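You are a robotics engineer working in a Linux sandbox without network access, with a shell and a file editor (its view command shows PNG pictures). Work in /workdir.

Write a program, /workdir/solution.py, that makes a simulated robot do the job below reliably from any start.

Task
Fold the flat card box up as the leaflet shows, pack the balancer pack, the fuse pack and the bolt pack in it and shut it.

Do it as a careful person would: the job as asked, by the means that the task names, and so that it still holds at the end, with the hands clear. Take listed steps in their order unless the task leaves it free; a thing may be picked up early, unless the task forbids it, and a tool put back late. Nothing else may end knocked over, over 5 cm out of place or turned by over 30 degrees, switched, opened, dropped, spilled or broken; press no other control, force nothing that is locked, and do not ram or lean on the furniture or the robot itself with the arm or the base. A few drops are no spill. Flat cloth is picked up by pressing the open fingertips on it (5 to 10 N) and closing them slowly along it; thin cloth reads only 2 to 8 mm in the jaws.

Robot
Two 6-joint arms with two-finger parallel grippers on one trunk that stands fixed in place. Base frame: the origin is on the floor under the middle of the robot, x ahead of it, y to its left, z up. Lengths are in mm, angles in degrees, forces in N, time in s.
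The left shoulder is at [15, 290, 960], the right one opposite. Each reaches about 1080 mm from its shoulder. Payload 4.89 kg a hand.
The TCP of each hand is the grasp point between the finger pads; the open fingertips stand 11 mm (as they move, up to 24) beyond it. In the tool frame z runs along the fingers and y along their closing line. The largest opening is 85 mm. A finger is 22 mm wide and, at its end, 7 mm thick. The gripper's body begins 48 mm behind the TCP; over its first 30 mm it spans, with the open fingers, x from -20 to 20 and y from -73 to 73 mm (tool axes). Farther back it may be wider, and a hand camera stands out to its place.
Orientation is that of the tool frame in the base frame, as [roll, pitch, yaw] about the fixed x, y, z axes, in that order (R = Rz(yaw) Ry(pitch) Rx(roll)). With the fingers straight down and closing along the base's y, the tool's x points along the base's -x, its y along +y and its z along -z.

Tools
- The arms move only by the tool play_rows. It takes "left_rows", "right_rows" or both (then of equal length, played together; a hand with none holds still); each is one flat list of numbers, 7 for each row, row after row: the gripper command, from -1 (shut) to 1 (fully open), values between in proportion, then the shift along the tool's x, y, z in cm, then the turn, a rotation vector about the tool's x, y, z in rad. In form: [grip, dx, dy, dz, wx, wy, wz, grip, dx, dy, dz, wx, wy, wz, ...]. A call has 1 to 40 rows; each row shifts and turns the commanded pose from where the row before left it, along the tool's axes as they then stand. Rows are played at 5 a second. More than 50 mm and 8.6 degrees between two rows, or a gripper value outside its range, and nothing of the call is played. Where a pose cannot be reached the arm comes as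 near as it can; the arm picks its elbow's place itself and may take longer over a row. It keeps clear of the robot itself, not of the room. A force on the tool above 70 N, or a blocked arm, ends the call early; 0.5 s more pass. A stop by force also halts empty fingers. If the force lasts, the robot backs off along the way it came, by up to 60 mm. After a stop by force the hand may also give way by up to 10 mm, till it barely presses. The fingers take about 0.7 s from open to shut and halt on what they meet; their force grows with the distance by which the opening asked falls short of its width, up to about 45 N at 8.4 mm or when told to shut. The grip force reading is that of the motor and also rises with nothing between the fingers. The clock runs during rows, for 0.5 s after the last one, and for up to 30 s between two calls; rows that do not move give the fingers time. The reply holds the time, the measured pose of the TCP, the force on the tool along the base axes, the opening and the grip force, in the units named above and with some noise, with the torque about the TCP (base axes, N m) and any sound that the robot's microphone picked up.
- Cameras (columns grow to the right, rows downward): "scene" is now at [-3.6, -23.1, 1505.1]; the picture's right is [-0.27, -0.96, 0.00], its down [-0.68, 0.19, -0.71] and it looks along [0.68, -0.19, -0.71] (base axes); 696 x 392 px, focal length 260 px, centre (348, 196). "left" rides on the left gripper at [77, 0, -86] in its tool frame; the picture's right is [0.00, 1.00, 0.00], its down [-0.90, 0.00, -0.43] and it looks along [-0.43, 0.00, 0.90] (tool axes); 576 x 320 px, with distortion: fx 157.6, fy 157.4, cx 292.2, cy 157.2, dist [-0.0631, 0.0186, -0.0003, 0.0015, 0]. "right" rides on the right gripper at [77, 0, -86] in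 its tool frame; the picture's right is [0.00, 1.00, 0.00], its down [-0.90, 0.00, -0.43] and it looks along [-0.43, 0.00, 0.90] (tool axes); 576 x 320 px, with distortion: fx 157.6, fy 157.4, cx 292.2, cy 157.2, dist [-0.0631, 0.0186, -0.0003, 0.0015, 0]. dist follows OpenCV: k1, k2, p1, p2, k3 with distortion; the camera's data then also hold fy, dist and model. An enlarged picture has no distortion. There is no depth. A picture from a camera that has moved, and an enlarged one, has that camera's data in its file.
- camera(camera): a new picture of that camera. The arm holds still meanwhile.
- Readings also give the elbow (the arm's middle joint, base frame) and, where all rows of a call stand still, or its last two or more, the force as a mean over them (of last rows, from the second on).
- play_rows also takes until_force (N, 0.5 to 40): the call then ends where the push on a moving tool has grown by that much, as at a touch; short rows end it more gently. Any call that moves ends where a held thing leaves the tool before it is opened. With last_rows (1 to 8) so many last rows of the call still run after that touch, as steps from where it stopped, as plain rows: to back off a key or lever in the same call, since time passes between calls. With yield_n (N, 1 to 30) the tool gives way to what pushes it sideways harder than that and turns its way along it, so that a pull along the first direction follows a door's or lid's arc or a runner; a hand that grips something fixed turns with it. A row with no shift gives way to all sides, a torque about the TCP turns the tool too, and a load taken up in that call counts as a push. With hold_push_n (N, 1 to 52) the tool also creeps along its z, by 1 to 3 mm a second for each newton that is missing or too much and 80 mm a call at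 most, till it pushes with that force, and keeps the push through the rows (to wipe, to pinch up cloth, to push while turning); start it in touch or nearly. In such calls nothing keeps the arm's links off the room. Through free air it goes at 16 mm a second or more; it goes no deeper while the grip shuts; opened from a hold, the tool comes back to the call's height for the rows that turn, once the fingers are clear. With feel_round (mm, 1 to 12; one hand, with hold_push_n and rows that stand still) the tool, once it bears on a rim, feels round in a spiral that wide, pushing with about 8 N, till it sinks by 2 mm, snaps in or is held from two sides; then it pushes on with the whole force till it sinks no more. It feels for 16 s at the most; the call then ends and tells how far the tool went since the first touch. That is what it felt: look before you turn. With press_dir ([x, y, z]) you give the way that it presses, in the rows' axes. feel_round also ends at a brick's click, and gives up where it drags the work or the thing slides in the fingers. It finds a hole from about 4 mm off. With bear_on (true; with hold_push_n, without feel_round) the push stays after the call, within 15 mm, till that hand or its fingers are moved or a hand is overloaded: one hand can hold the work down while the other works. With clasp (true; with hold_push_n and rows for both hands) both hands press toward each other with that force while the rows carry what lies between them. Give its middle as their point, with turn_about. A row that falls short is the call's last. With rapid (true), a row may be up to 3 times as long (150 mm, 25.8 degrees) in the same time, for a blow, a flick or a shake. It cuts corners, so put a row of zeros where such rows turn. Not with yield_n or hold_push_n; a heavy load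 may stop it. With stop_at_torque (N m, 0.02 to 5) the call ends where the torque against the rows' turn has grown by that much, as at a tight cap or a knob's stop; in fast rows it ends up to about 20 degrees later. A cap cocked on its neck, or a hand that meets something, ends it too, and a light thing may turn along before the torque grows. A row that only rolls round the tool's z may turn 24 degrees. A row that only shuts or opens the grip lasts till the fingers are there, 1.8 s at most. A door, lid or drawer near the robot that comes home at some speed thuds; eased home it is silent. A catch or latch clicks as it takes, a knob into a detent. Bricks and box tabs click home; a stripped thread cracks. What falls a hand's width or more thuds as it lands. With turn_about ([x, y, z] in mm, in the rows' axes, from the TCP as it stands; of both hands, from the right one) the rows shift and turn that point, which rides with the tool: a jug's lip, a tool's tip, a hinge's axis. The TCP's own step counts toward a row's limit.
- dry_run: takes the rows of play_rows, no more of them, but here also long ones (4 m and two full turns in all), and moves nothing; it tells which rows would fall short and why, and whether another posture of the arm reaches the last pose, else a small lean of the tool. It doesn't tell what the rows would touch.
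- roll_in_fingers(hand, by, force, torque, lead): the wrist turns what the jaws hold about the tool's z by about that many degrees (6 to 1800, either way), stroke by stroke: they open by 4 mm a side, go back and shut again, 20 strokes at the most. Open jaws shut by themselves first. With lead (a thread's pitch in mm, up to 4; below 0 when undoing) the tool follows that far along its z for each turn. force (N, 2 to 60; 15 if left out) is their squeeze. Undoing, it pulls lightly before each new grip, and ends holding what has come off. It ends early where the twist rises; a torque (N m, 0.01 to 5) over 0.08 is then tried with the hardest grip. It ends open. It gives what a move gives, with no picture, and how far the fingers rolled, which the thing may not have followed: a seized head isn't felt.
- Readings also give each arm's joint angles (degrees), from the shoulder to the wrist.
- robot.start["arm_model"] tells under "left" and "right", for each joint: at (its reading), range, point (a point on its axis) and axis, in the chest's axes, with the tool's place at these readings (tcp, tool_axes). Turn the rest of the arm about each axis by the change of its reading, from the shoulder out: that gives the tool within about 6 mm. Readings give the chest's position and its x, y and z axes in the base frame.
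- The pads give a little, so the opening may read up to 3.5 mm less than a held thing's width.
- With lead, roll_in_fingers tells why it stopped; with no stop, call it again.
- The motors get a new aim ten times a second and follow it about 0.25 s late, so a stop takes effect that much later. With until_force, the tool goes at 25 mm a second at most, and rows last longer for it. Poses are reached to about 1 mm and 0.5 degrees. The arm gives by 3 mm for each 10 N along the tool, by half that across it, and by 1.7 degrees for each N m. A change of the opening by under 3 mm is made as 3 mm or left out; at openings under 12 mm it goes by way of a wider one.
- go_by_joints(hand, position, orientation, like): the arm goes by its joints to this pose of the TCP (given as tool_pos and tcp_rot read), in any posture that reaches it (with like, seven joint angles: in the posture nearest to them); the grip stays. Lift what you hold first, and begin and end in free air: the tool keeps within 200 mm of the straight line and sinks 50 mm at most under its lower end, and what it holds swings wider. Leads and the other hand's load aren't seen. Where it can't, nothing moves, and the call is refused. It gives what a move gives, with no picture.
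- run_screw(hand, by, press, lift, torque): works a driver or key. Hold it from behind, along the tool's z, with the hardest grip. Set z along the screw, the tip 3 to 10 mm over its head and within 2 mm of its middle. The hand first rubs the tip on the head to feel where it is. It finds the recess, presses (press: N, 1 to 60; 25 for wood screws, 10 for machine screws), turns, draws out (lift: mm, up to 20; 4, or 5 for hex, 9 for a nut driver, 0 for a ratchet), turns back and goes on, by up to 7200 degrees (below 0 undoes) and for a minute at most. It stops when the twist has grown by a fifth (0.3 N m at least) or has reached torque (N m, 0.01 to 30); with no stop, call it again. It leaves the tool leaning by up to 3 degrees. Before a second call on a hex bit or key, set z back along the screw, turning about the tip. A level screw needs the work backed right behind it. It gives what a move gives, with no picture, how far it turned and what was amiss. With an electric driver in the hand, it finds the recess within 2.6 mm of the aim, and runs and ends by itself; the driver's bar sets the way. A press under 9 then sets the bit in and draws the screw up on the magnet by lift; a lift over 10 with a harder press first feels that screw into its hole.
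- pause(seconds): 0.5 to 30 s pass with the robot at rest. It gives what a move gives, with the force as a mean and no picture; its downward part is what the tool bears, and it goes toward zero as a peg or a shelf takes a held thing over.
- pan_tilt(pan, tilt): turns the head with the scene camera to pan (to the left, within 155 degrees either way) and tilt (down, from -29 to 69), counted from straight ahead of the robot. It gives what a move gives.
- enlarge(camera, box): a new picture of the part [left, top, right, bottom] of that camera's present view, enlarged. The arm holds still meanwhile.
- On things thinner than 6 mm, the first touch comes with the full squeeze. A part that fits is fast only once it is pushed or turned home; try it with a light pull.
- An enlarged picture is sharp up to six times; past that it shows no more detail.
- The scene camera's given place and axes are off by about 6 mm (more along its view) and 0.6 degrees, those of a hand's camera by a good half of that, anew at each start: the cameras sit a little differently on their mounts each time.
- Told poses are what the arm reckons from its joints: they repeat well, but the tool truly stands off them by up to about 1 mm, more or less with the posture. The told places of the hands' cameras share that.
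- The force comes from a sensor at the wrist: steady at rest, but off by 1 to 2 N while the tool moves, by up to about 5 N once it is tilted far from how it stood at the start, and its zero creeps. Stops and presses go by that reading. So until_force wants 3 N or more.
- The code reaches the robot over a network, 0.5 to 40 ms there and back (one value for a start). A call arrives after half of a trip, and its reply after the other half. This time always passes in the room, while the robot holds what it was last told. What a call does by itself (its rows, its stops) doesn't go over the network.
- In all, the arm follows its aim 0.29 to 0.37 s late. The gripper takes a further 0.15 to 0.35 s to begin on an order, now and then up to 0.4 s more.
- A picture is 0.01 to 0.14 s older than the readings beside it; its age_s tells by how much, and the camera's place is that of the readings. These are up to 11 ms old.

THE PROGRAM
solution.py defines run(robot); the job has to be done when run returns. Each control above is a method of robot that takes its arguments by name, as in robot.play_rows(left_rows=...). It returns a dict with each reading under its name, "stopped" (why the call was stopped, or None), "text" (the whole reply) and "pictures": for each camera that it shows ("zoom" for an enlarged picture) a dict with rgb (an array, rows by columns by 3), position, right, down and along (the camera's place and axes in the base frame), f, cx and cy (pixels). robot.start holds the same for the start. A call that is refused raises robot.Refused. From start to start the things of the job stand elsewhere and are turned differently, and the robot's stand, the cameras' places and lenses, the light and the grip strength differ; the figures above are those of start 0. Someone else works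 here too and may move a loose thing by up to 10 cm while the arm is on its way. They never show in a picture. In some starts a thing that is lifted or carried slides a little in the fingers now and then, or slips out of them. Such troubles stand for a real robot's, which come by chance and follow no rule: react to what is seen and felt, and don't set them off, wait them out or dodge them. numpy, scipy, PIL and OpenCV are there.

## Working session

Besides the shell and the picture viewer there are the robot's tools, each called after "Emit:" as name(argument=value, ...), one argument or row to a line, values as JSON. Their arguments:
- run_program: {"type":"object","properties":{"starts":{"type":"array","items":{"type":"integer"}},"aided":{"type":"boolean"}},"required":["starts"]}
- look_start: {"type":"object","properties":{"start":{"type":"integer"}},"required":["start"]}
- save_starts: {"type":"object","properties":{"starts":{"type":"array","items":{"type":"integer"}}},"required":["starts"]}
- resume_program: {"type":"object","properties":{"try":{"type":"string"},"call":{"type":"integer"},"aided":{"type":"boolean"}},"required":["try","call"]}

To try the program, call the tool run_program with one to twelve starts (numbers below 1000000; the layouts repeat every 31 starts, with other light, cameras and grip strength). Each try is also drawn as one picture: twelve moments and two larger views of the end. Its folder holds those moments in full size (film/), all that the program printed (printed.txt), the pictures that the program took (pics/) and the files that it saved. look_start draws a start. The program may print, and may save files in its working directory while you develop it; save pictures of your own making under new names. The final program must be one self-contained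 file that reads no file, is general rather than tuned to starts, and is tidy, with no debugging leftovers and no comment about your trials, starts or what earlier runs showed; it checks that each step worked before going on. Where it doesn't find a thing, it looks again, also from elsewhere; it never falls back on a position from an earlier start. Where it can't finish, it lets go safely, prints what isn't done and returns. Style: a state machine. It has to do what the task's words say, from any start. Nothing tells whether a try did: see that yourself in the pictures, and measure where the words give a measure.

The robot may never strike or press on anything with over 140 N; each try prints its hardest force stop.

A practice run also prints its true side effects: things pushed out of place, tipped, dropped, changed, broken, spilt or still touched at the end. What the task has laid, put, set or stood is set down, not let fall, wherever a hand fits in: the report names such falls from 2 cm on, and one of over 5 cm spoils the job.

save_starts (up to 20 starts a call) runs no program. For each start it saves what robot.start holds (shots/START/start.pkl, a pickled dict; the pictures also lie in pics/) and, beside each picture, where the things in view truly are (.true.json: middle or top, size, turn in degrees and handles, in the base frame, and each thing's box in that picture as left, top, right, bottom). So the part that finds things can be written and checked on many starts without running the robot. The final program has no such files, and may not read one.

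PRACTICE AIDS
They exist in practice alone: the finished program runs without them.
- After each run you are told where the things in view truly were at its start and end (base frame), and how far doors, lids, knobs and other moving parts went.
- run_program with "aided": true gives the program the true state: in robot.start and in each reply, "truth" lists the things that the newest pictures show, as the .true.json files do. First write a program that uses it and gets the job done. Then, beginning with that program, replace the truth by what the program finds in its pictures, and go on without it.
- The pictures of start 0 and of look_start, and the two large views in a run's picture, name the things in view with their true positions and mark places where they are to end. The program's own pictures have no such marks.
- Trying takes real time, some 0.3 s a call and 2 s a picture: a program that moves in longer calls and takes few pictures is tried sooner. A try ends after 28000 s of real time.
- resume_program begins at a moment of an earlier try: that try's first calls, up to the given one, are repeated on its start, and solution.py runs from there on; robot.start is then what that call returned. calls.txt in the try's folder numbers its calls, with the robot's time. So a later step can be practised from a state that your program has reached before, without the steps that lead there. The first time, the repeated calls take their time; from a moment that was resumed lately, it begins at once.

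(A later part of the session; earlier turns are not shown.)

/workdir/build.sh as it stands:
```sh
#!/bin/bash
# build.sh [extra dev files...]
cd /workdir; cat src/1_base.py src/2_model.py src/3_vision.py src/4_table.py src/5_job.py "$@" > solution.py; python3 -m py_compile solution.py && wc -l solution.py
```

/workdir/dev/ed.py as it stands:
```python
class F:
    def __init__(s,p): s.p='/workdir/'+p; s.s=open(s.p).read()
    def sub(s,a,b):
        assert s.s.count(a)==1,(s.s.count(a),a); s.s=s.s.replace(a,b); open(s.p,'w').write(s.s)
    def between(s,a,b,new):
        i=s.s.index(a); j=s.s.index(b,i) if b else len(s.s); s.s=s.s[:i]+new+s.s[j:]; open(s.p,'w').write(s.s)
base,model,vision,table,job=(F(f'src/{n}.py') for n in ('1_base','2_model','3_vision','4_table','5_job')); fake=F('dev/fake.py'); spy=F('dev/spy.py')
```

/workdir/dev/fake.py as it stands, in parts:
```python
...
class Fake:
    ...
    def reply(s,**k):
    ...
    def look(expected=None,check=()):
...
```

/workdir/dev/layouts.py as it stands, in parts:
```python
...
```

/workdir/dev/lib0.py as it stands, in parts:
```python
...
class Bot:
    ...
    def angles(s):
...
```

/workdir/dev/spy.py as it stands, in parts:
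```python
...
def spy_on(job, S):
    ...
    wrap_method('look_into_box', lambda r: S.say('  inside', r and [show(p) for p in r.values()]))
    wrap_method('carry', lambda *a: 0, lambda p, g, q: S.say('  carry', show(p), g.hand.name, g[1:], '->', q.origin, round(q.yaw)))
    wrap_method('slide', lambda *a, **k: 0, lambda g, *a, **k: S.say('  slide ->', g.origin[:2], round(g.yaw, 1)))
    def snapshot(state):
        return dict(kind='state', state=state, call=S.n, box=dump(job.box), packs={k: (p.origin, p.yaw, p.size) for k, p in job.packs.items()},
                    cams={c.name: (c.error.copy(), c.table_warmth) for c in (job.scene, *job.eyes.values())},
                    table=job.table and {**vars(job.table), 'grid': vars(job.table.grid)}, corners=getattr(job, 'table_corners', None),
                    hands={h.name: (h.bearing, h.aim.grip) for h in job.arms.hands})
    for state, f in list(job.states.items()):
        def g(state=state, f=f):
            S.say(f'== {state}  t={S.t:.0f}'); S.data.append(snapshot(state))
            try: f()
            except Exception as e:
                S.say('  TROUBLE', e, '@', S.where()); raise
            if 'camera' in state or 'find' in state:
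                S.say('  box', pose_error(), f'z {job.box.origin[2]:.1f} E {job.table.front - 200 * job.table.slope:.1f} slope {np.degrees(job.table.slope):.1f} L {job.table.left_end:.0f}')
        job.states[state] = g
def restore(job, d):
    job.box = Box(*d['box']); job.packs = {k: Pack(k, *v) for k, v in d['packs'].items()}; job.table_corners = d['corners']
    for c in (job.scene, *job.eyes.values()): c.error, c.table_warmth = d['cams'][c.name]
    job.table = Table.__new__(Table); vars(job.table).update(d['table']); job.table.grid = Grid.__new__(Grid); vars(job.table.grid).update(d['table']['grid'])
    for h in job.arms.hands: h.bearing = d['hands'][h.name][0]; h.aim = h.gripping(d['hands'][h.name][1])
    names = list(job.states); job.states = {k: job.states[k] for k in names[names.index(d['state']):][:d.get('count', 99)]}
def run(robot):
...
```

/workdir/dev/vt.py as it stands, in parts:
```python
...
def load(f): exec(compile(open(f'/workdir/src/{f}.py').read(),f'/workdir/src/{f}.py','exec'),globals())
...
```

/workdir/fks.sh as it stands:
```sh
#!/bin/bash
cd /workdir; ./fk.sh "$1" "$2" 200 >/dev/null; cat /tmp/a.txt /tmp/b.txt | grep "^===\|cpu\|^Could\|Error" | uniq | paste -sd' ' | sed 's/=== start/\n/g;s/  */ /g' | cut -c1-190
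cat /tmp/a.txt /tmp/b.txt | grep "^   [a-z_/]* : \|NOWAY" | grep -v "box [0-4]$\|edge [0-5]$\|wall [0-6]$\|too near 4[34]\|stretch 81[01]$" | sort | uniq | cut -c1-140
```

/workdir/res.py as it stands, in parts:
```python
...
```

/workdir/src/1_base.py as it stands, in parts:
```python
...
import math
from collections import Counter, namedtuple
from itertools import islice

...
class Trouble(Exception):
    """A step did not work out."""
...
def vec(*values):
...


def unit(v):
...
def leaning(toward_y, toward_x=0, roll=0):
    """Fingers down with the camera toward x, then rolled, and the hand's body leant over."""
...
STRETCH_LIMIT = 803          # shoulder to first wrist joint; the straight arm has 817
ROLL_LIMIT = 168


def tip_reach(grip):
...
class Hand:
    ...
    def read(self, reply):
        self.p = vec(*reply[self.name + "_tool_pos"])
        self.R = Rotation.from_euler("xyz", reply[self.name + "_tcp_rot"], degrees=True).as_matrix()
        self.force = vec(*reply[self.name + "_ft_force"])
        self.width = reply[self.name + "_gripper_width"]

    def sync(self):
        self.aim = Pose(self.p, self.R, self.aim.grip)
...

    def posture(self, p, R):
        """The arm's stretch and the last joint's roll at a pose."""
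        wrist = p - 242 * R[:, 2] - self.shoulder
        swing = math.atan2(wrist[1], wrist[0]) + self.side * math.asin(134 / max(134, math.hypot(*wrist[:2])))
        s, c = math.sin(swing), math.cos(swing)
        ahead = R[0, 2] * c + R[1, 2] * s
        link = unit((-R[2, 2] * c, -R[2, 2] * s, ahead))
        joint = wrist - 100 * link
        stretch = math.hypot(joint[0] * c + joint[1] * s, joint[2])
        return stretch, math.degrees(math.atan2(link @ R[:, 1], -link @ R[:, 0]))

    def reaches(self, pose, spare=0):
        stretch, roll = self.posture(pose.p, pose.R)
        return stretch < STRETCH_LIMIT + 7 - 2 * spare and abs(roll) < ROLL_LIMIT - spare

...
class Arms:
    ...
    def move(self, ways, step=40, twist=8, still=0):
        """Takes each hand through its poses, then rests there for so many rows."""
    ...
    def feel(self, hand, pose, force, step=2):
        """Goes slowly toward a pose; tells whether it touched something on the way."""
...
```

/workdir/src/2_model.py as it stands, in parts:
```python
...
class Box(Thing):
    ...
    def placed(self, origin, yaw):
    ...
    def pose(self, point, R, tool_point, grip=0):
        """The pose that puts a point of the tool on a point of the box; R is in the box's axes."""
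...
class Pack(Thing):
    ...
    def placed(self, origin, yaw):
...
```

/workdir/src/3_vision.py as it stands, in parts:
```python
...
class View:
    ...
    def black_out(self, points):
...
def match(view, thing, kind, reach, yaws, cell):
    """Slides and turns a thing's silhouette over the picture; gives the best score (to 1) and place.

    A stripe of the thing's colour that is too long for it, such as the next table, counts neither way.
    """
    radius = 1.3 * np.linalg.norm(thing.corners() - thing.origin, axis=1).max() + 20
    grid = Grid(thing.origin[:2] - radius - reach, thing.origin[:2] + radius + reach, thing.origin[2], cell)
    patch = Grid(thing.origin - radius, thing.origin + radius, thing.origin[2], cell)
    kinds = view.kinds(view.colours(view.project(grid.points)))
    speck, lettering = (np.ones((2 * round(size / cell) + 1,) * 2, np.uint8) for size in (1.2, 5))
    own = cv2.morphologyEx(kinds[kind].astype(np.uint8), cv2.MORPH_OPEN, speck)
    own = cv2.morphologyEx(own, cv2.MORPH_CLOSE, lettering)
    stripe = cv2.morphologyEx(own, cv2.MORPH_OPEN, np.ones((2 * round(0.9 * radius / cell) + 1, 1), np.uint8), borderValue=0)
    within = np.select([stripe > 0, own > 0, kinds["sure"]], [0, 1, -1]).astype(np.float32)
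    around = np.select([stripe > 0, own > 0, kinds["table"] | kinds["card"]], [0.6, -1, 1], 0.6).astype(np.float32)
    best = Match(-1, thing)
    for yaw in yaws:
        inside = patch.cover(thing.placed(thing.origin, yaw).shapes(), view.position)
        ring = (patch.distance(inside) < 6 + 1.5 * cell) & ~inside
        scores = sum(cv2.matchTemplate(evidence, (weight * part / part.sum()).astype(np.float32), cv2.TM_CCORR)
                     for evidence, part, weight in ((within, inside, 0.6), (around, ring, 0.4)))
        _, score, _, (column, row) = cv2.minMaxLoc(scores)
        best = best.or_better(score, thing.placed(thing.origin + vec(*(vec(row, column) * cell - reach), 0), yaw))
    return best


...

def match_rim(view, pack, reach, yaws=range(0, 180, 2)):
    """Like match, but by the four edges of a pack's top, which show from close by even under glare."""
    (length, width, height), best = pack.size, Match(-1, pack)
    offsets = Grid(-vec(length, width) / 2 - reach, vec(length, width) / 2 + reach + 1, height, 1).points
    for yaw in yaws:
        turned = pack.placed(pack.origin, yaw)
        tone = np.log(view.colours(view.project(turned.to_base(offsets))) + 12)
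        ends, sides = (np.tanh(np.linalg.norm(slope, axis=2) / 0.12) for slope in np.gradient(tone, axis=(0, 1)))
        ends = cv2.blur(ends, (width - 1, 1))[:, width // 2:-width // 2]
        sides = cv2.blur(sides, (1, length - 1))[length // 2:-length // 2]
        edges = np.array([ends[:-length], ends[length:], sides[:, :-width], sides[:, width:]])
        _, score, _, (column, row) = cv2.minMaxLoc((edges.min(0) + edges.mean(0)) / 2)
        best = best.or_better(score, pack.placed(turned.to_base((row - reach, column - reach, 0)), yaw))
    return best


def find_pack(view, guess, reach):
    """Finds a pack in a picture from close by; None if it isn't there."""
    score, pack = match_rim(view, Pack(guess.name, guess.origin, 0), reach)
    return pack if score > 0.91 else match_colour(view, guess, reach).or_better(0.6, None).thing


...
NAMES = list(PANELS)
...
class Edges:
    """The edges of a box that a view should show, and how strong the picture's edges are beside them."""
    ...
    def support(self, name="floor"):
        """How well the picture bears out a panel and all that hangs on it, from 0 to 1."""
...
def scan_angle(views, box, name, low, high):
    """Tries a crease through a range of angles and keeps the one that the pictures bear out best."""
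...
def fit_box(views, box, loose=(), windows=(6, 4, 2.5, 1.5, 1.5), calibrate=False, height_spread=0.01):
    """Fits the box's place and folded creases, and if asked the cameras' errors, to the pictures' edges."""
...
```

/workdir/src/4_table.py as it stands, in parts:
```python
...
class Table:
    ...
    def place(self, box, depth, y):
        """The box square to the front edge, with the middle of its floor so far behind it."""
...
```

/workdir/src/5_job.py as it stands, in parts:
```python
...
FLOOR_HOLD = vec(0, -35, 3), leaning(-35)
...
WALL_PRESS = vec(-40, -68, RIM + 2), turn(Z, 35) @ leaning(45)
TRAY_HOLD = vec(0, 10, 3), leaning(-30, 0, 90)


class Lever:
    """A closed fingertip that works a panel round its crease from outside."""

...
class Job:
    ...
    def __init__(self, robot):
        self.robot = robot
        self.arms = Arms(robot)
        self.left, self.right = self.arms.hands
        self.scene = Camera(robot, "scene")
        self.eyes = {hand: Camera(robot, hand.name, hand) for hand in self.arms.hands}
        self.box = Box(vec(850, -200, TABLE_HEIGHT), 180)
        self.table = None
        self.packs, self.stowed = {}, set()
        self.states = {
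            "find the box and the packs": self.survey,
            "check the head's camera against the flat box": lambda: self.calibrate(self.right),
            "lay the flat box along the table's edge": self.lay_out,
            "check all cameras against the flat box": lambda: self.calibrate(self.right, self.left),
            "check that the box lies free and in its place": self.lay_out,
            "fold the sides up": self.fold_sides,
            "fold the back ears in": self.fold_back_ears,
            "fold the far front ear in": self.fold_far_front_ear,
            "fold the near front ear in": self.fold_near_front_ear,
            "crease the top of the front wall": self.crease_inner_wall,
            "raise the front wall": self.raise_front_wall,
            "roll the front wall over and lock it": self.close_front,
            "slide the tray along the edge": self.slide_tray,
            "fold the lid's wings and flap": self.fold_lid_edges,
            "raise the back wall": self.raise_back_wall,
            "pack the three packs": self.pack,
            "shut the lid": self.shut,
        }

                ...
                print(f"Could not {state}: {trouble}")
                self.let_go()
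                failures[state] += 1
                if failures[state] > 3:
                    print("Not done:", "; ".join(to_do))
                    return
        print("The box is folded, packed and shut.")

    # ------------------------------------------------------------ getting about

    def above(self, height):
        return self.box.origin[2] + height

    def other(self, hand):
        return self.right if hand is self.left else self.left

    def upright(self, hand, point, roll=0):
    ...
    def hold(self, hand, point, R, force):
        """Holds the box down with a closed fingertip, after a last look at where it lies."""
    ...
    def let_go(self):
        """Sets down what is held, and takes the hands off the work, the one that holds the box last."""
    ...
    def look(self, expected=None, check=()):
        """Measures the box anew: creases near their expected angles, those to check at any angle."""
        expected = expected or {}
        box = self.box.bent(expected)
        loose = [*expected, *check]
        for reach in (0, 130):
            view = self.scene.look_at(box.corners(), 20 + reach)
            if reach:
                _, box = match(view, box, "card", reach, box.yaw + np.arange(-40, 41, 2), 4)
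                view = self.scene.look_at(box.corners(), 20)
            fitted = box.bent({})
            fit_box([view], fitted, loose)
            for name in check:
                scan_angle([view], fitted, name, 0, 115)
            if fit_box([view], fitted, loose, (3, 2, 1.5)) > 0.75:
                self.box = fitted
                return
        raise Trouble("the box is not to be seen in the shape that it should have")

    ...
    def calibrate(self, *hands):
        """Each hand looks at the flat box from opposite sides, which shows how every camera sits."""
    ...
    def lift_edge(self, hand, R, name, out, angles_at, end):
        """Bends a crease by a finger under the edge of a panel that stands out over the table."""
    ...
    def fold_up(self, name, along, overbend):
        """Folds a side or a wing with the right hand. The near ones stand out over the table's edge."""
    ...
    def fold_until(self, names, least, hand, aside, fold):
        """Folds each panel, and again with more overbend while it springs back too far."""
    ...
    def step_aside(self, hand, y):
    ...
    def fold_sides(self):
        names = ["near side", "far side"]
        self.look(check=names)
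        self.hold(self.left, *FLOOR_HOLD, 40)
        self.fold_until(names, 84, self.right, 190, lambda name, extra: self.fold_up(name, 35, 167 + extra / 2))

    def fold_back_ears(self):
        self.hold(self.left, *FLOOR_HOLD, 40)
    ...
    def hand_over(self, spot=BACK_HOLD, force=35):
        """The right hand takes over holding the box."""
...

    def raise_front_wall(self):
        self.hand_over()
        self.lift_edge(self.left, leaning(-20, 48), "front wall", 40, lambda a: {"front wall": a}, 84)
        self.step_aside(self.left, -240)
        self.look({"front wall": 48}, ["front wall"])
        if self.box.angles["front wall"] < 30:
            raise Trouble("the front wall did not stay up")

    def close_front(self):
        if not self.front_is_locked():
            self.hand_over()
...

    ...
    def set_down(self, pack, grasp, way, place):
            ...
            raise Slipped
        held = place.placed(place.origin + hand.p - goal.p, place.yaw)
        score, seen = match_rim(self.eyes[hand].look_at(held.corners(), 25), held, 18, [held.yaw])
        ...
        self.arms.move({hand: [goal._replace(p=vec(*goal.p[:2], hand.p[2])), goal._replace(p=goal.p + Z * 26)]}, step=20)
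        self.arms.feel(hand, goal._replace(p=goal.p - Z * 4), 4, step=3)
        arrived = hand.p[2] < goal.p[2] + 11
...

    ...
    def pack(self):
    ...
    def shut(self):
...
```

```bash
cd /workdir && python3 - <<'E'
import glob,re,collections
S=collections.defaultdict(list)
for f in sorted(glob.glob('runs/05[69]_*/log.txt')):
    st=None
    for l in open(f):
        m=re.search(r'== (.*?)  t=',l)
        if m: st=m.group(1)
        m=re.search(r' look .* s(\d\.\d\d)',l)
        if m: S[st].append(float(m.group(1)))
for k,v in S.items(): print(k,len(v),sorted(v)[:7])
E
python3 - <<'E'
import pickle
d=pickle.load(open('/workdir/shots/0/start.pkl','rb'))
print([k for k in d]); print(d['arm_model']['right'])
E
sed -n 1,200p /workdir/dev/fake.py | head -90
```

```text
lay the flat box along the table's edge 77 [0.97, 0.97, 0.97, 0.97, 0.98, 0.98, 0.98]
check that the box lies free and in its place 14 [0.98, 0.99, 0.99, 0.99, 0.99, 0.99, 0.99]
fold the sides up 41 [0.95, 0.96, 0.96, 0.96, 0.96, 0.97, 0.97]
fold the back ears in 13 [0.97, 0.97, 0.97, 0.97, 0.97, 0.97, 0.98]
fold the far front ear in 26 [0.96, 0.96, 0.97, 0.97, 0.97, 0.97, 0.98]
fold the near front ear in 26 [0.97, 0.98, 0.98, 0.98, 0.98, 0.98, 0.98]
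crease the top of the front wall 56 [0.6, 0.61, 0.61, 0.62, 0.77, 0.78, 0.78]
raise the front wall 24 [0.97, 0.98, 0.98, 0.98, 0.98, 0.98, 0.98]
roll the front wall over and lock it 24 [0.93, 0.94, 0.94, 0.94, 0.95, 0.95, 0.96]
slide the tray along the edge 12 [0.97, 0.97, 0.97, 0.97, 0.98, 0.98, 0.98]
fold the lid's wings and flap 37 [0.87, 0.87, 0.89, 0.89, 0.9, 0.9, 0.9]
raise the back wall 36 [0.94, 0.95, 0.95, 0.95, 0.95, 0.95, 0.95]
pack the three packs 50 [0.94, 0.94, 0.94, 0.94, 0.97, 0.98, 0.98]
shut the lid 43 [0.85, 0.86, 0.86, 0.87, 0.88, 0.9, 0.91]
['stopped', 'text', 'time_s', 'left_tool_pos', 'left_tcp_rot', 'left_ft_force', 'left_wrist_torque', 'left_gripper_width', 'left_gripper_force', 'left_joint angles', 'left_elbow', 'right_tool_pos', 'right_tcp_rot', 'right_ft_force', 'right_wrist_torque', 'right_gripper_width', 'right_gripper_force', 'right_joint angles', 'right_elbow', 'chest position', 'chest axes', 'head pan, tilt', 'pictures', 'arm_model']
{'at': [-14.35, -4.78, 0.0, 115.09, 110.3, 89.97, -14.35], 'range': [[-170.0, 170.0], [-95.0, 112.0], [0.0, 0.0], [2.0, 164.0], [-66.0, 273.0], [-170.0, 170.0], [-175.0, 175.0]], 'point': [[60.0, -420.0, 0.0], [94.2, -286.3, 0.0], [94.2, -286.3, 0.0], [27.5, -404.5, 423.5], [383.6, -495.6, 287.4], [415.1, -372.5, 287.4], [512.0, -397.3, 187.4]], 'axis': [[0.0, 0.0, 1.0], [0.2479, 0.9688, 0.0], [0.0, 0.0, 0.0], [0.2479, 0.9688, 0.0], [-0.2479, -0.9688, 0.0], [-0.9688, 0.2479, 0.0002], [-0.0001, 0.0006, -1.0]], 'slides': [False, False, False, False, False, False, False], 'tcp': [511.9, -397.2, 45.4], 'tool_axes': [[-1.0, 0.0, 0.0001], [0.0, 1.0, 0.0006], [-0.0001, 0.0006, -1.0]]}
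# kinematic stand-in: python3 dev/fake.py START...   (reach, hand-hand, hand-table, wall checks; crude renderer; scripted physics)
exec(open('/workdir/dev/layouts.py').read().split("if __name__")[0]); load('5_job')
from scipy.spatial import cKDTree
import re,inspect,traceback,os; os.makedirs('/tmp/f%s'%sys.argv[1],exist_ok=True); os.chdir('/tmp/f%s'%sys.argv[1]); exec(open('/workdir/dev/spy.py').read())
EL={0:(560,100),1:(660,50),2:(560,100),3:(660,0),4:(610,100),5:(660,100),6:(660,50),7:(560,100),8:(710,0),9:(610,100),10:(660,100),11:(660,50),12:(610,50),13:(660,0),14:(560,50),15:(610,0),16:(610,100),17:(610,50),18:(610,100),19:(660,100)}
def joint_of(h,p,R):
    wrist=p-242*R[:,2]-h.shoulder; swing=math.atan2(wrist[1],wrist[0])+h.side*math.asin(134/max(134,math.hypot(*wrist[:2]))); s,c=math.sin(swing),math.cos(swing)
    return wrist-100*unit((-R[2,2]*c,-R[2,2]*s,R[0,2]*c+R[1,2]*s))+h.shoulder
class Refused(Exception): pass
class Fake:
    Refused=Refused
    def __init__(s,n):
        T=truth(n); s.start=pickle.load(open(f'/workdir/shots/{n}/start.pkl','rb')); s.E,s.L=EL[n]; s.lx,s.ly={14:(938,-282),16:(1002,-200),0:(950,-170),9:(975,-175),12:(998,-200),1:(1058,-245),2:(925,-190),10:(1058,-131),19:(1045,-120),18:(1060,-200)}.get(n,(s.E+385,s.L-280))
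        b=T['flat card box']; s.box=Box(vec(*b['centre'][:2],740),b['yaw']%360)
        s.packs={k:Pack(k,vec(*T[k+' pack']['centre'][:2],740),T[k+' pack']['yaw']) for k in PACK_SIZES}
        s.h={k:[Hand(k,s.start).p,Hand(k,s.start).R,85.,np.zeros(3),None] for k in('left','right')}
        s.mount={k:{q:s.h[k][1].T@(vec(*s.start['pictures'][k][q])-s.h[k][0]*(q=='position')) for q in('position','right','down','along')} for k in s.h}
        s.t=0; s.notes={}; s.calls=0; s.pics=0; s.trace=[]
    def where(s): return '/'.join(f.function for f in inspect.stack(0)[::-1] if f.function in vars(Job) and f.function!='run')
    def note(s,k,v,w):
        if (w,k) not in s.notes or abs(v)>abs(s.notes[w,k]): s.notes[w,k]=v
    def reply(s,**k):
        r=dict(stopped=None,text='',pictures={})
        for n,(p,R,w,F,_) in s.h.items():
            r[n+'_tool_pos']=list(p); r[n+'_tcp_rot']=list(Rotation.from_matrix(R).as_euler('xyz',degrees=True)); r[n+'_ft_force']=list(F); r[n+'_gripper_width']=w
        return {**r,**k}
    def play_rows(s,left_rows=None,right_rows=None,until_force=None,hold_push_n=None,**k):
        rows={n:np.reshape(r,(-1,7)) for n,r in(('left',left_rows),('right',right_rows)) if r}; N={len(r) for r in rows.values()}
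        assert len(N)==1 and 1<=max(N)<=40; s.calls+=1; assert s.calls<500; s.t+=.5; w=s.where()
        for i in range(max(N)):
            s.t+=.2; P={}
            for n,r in rows.items():
                h=s.h[n]; assert np.linalg.norm(r[i,1:4])<=5 and np.degrees(np.linalg.norm(r[i,4:]))<=8.6 and abs(r[i,0])<=1,r[i]
                h[0]=h[0]+h[1]@r[i,1:4]*10; h[1]=h[1]@Rotation.from_rotvec(r[i,4:]).as_matrix(); g=(r[i,0]+1)*42.5; h[3]=Z*(hold_push_n or 0)
                if h[4] and g>h[4][3]: h[4]=None
                for q in s.packs.values():
                    if not h[4] and 'pick_up' in w and np.linalg.norm(q.origin+Z*9-h[0]-h[1][:,2]*20)<20:
                        wd=np.ptp(q.corners()@h[1][:,1])
                        if g<wd: h[4]=(q,h[1].T@(q.origin-h[0]),h[1].T@q.axes,wd)
                h[2]=h[4][3]-.5 if h[4] else g
                if h[4]: q=h[4][0]; q.origin=h[0]+h[1]@h[4][1]; A=h[1]@h[4][2]; q.yaw=np.degrees(np.arctan2(A[1,0],A[0,0]))
                st,ro=Hand(n,s.start).posture(h[0],h[1])
                if st>811: s.note(n+' stretch',st,w)
                if h[0][2]<800 and n=='right' and h[0][0]<345+4*np.degrees(np.arctan2(h[1][0,2],-h[1][2,2])): s.note('too near',h[0][0],w)
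                jz=joint_of(Hand(n,s.start),h[0],h[1])
                if jz[0]>s.E-110 and jz[2]<830: s.note(n+' FOREARM',jz[2],w)
                if abs(ro)>170: s.note(n+' roll',ro,w)
            for n,h in s.h.items():
                P[n]=h[0]+hand_points(h[2])@h[1].T
                if n not in rows: continue
                body=P[n][hand_points(h[2])[:,2]<-30]; over=body[body[:,0]>s.E-2]
                if len(over) and over[:,2].min()<748: s.note(n+' table',748-over[:,2].min(),w)
                if 'lift_edge' in w or 'fold_up/crease' in w:
                    c=np.maximum(s.E-P[n][:,0],P[n][:,2]-740).min()
                    if c<6: s.note(n+' edge',6-c,w)
                c=s.box.clearance(body)
                if c<3: s.note(n+' box',3-c,w)
                Q=P[n]; c=np.maximum(s.lx+(Q[:,2]-740)*.44-Q[:,0],np.maximum(Q[:,1]-s.ly,s.ly-420-Q[:,1])).min()
                if c<15: s.note(n+' leaflet',15-c,w)
                c=np.maximum(np.maximum(s.L+25-Q[:,1],Q[:,2]-783),abs(Q[:,0]-s.E-230)-100).min()
                if c<5: s.note(n+' shirt',5-c,w)
                for q in s.packs.values():
                    c=(np.abs(q.to_own(Q)-Z*9)-vec(*q.size)/2).max(1).min()
                    if c<3 and 'carry' not in w: s.note(n+' '+q.name,3-c,w)
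                y=(h[0]-242*h[1][:,2])[1]
                if y<s.L-970+250: s.note(n+' wall',s.L-720-y,w)
            d=cKDTree(P['left']).query(P['right'],distance_upper_bound=30)[0].min()
            if d<20: s.note('hands',20-d,w)
            s.trace.append((w,{n:(h[0],h[1],h[2]) for n,h in s.h.items()},s.box.bent({})))
            if until_force:
                n=list(rows)[0]; h=s.h[n]; low=P[n][P[n][:,2].argmin()]
                if h[4]: low=h[4][0].origin.copy()
                floor=743 if Box(s.box.origin,s.box.yaw).clearance(vec(*low[:2],741.5)[None])<0 else 740
                if low[2]<floor-.8:
                    if h[4]: h[4][0].origin[2]=floor
                    h[0]=h[0]+Z*(floor-.8-low[2]); return s.reply(stopped='touch')
        return s.reply(heard='click, click' if w.endswith('lock_front') and abs(s.h['left'][2]-10)<.1 else '')
    def shot(s,camera,box=None):
        p=dict(s.start['pictures'][camera]); H,W=p['rgb'].shape[:2]; s.pics+=1
        if camera in s.h: p.update({q:s.h[camera][1]@v+s.h[camera][0]*(q=='position') for q,v in s.mount[camera].items()})
        if box:
            k=min(W/(box[2]-box[0]),H/(box[3]-box[1])); p['f']*=k; p['cx']=(p['cx']-(box[0]+box[2])/2)*k+W/2; p['cy']=(p['cy']-(box[1]+box[3])/2)*k+H/2
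        im=np.full((H,W,3),(40,18,8),np.uint8); p['rgb']=im; v=View(Cam(camera),p)
        def poly(P,col,line=False,hull=False):
            P=np.array(P,float); d=(P-v.position)@v.axes[:,2]-15; Q=[]
            for i in range(len(P)):
                j=(i+1)%len(P)
                if d[i]>0: Q.append(P[i])
                if d[i]*d[j]<0: Q.append(P[i]+(P[j]-P[i])*d[i]/(d[i]-d[j]))
            if len(Q)<3: return
```

```bash
cd /workdir && cp -r src /tmp/src_bak_059 && cat > /tmp/e1.py <<'E'
exec(open('/workdir/dev/ed.py').read())
base.sub('''        self.width = reply[self.name + "_gripper_width"]
''','''        self.width = reply[self.name + "_gripper_width"]
        self.elbow = vec(*reply[self.name + "_elbow"])
''')
base.between('    def posture(self, p, R):','    def reaches(','''    def wrist(self, p, R):
        """The forearm's end and the two wrist joints after it at a pose."""
        last = p - 242 * R[:, 2] - self.shoulder
        swing = math.atan2(last[1], last[0]) + self.side * math.asin(134 / max(134, math.hypot(*last[:2])))
        ahead = vec(math.cos(swing), math.sin(swing), 0)
        first = last - 100 * unit(Z * (ahead @ R[:, 2]) - ahead * R[2, 2])
        return self.shoulder + [ahead * (ahead @ first) + Z * first[2], first, last]

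    def posture(self, p, R):
        """The arm's stretch and the last joint's roll at a pose."""
        end, first, last = self.wrist(p, R)
        link = (last - first) @ R
        return np.linalg.norm(end - self.shoulder), math.degrees(math.atan2(link[1], -link[0]))

    def limbs(self):
        """Convex shapes round the forearm and the parts of the wrist."""
        joints = [self.elbow, *self.wrist(self.p, self.R), self.p - 170 * self.R[:, 2]]
        return [np.concatenate([a + LIMB, b + LIMB]) for a, b in zip(joints, joints[1:])]

''')
base.sub('''ROLL_LIMIT = 168
''','''ROLL_LIMIT = 168
LIMB = np.array([62 * unit(v) for v in product((-1, 0, 1), repeat=3) if any(v)])
''')
base.sub('from itertools import islice','from itertools import islice, product')
job.sub('''                scan_angle([view], fitted, name, 0, 115)
            if fit_box([view], fitted, loose, (3, 2, 1.5)) > 0.75:
''','''                scan_angle([view], fitted, name, min(box.angles[name], 0), 115)
            fit_box([view], fitted, loose, (3, 2, 1.5))
            for limb in self.left.limbs() + self.right.limbs():
                view.black_out(limb)
            if Edges(view, fitted, 5).support() > 0.75:
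''')
job.between('        held = place.placed(place.origin + hand.p','        self.arms.feel(hand, goal._replace(p=goal.p - Z * 4)','''        self.arms.move({hand: [goal._replace(p=goal.p + Z * 26)]}, step=20)
''')
vision.sub('''    return pack if score > 0.91 else match_colour''','''    enough = 0.84 if np.linalg.norm(pack.origin - guess.origin) < 6 else 0.91
    return pack if score > enough else match_colour''')
vision.sub('def match_rim(view, pack, reach, yaws=range(0, 180, 2)):','def match_rim(view, pack, reach):')
vision.sub('''    for yaw in yaws:
        turned''','''    for yaw in range(0, 180, 2):
        turned''')
fake.sub("r[n+'_gripper_width']=w","r[n+'_gripper_width']=w; r[n+'_elbow']=[250,(400 if n=='left' else -500),1300]")
E
python3 /tmp/e1.py; grep -n "def find_pack" -A6 src/*.py; grep -n "def match_rim" src/*.py
```

```text
src/3_vision.py:173:def find_pack(view, guess, reach):
src/3_vision.py-174-    """Finds a pack in a picture from close by; None if it isn't there."""
src/3_vision.py-175-    score, pack = match_rim(view, Pack(guess.name, guess.origin, 0), reach)
src/3_vision.py-176-    enough = 0.84 if np.linalg.norm(pack.origin - guess.origin) < 6 else 0.91
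src/3_vision.py-177-    return pack if score > enough else match_colour(view, guess, reach).or_better(0.6, None).thing
src/3_vision.py-178-
src/3_vision.py-179-
src/3_vision.py:157:def match_rim(view, pack, reach):
```

```bash
cd /workdir && cat > /tmp/e2.py <<'E'
exec(open('/workdir/dev/ed.py').read())
job.between('        self.states = {','    # ------------------------------------------------------------ getting about','''        self.states = [
            State("find the box and the packs", self.survey),
            State("check the head's camera against the flat box", lambda: self.calibrate(self.right)),
            State("lay the flat box along the table's edge", self.lay_out),
            State("check all cameras against the flat box", lambda: self.calibrate(self.right, self.left)),
            State("check that the box lies free and in its place", self.lay_out),
            State("fold the sides up", self.fold_sides, ("side", "ear")),
            State("fold the back ears in", self.fold_back_ears, "back ear"),
            State("fold the far front ear in", self.fold_far_front_ear, "front ear"),
            State("fold the near front ear in", self.fold_near_front_ear, "front ear"),
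            State("crease the top of the front wall", self.crease_inner_wall, "inner wall"),
            State("raise the front wall", self.raise_front_wall, "front wall"),
            State("roll the front wall over and lock it", self.close_front),
            State("slide the tray along the edge", self.slide_tray),
            State("fold the lid's wings and flap", self.fold_lid_edges, ("wing", "flap")),
            State("raise the back wall", self.raise_back_wall, "back wall"),
            State("pack the three packs", self.pack),
            State("shut the lid", self.shut),
        ]

    def run(self):
        to_do, failures = list(self.states), 0
        while to_do and failures < TRIES:
            state = to_do[0]
            try:
                if failures and state.bends:
                    self.look(check=[name for name in NAMES if name.endswith(state.bends)])
                state.work()
                to_do, failures = to_do[1:], 0
            except (Trouble, self.robot.Refused) as trouble:
                print(f"Could not {state.task}: {trouble}")
                self.let_go()
                failures += 1
        print("Not done: " + "; ".join(state.task for state in to_do) if to_do else "The box is folded, packed and shut.")

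''')
job.sub('''TRAY_HOLD = vec(0, 10, 3), leaning(-30, 0, 90)
''','''TRAY_HOLD = vec(0, 10, 3), leaning(-30, 0, 90)
TRIES = 4

State = namedtuple("State", "task work bends", defaults=[()])
''')
job.sub('min(box.angles[name], 0), 115)','-30 if name.endswith(" ear") else 0, 115)')
job.sub('''        names = ["near side", "far side"]
        self.look(check=names)
        self.hold(self.left, *FLOOR_HOLD, 40)
        self.fold_until(names, 84, self.right, 190, lambda name, extra: self.fold_up(name, 35, 167 + extra / 2))
''','''        self.hold(self.left, *FLOOR_HOLD, 40)
        self.fold_until(["near side", "far side"], 84, self.right, 190,
                        lambda name, extra: self.fold_up(name, 35, 167 + extra / 2))
''')
job.between('    def raise_front_wall(self):','    def close_front','''    def raise_front_wall(self):
        if self.box.angles["front wall"] < 30:
            self.hand_over()
            self.lift_edge(self.left, leaning(-20, 48), "front wall", 40, lambda a: {"front wall": a}, 84)
            self.step_aside(self.left, -240)
            self.look({"front wall": 48}, ["front wall"])
        if self.box.angles["front wall"] < 30:
            raise Trouble("the front wall did not stay up")

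''')
base.sub('from collections import Counter, namedtuple','from collections import namedtuple')
spy.sub('''    for state, f in list(job.states.items()):
''','''    for i, (state, f, _) in enumerate(list(job.states)):
''')
spy.sub('job.states[state] = g','job.states[i] = job.states[i]._replace(work=g)')
spy.sub("names = list(job.states); job.states = {k: job.states[k] for k in names[names.index(d['state']):][:d.get('count', 99)]}","job.states = job.states[[s.task for s in job.states].index(d['state']):][:d.get('count', 99)]")
E
python3 /tmp/e2.py; grep -n "states\|Counter" dev/fake.py | cut -c1-200; ./fks.sh "0 8" "14 19" 2>&1 | tail -20 | cut -c1-250; python3 res.py 059_start45 119; cat runs/059_start34/printed.txt | head; ls runs/059_start34
```

```text
 0 (560, 100) 636 s, cpu 24 s; ba:l8 fu:r8 bo:l0 
 8 (710, 0) 712 s, cpu 54 s; fu:r0 ba:r8 bo:r25 ba:l8 fu:l8 bo:r25 
 14 (560, 50) 681 s, cpu 26 s; ba:l0 ba:l0 fu:r15 fu:l0 bo:l0 
 19 (660, 100) 658 s, cpu 26 s; fu:l0 ba:l8 fu:l0 bo:r25
1790 solution.py
/workdir/runs/059_start45 crease the top of the front wall 119
The box is folded, packed and shut.
calls.txt
data.pkl
film
film.png
log.txt
moves.txt
pics
printed.txt
solution.py
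```

```bash
cd /workdir && ./build.sh dev/spy.py
```

```text
1788 solution.py
```

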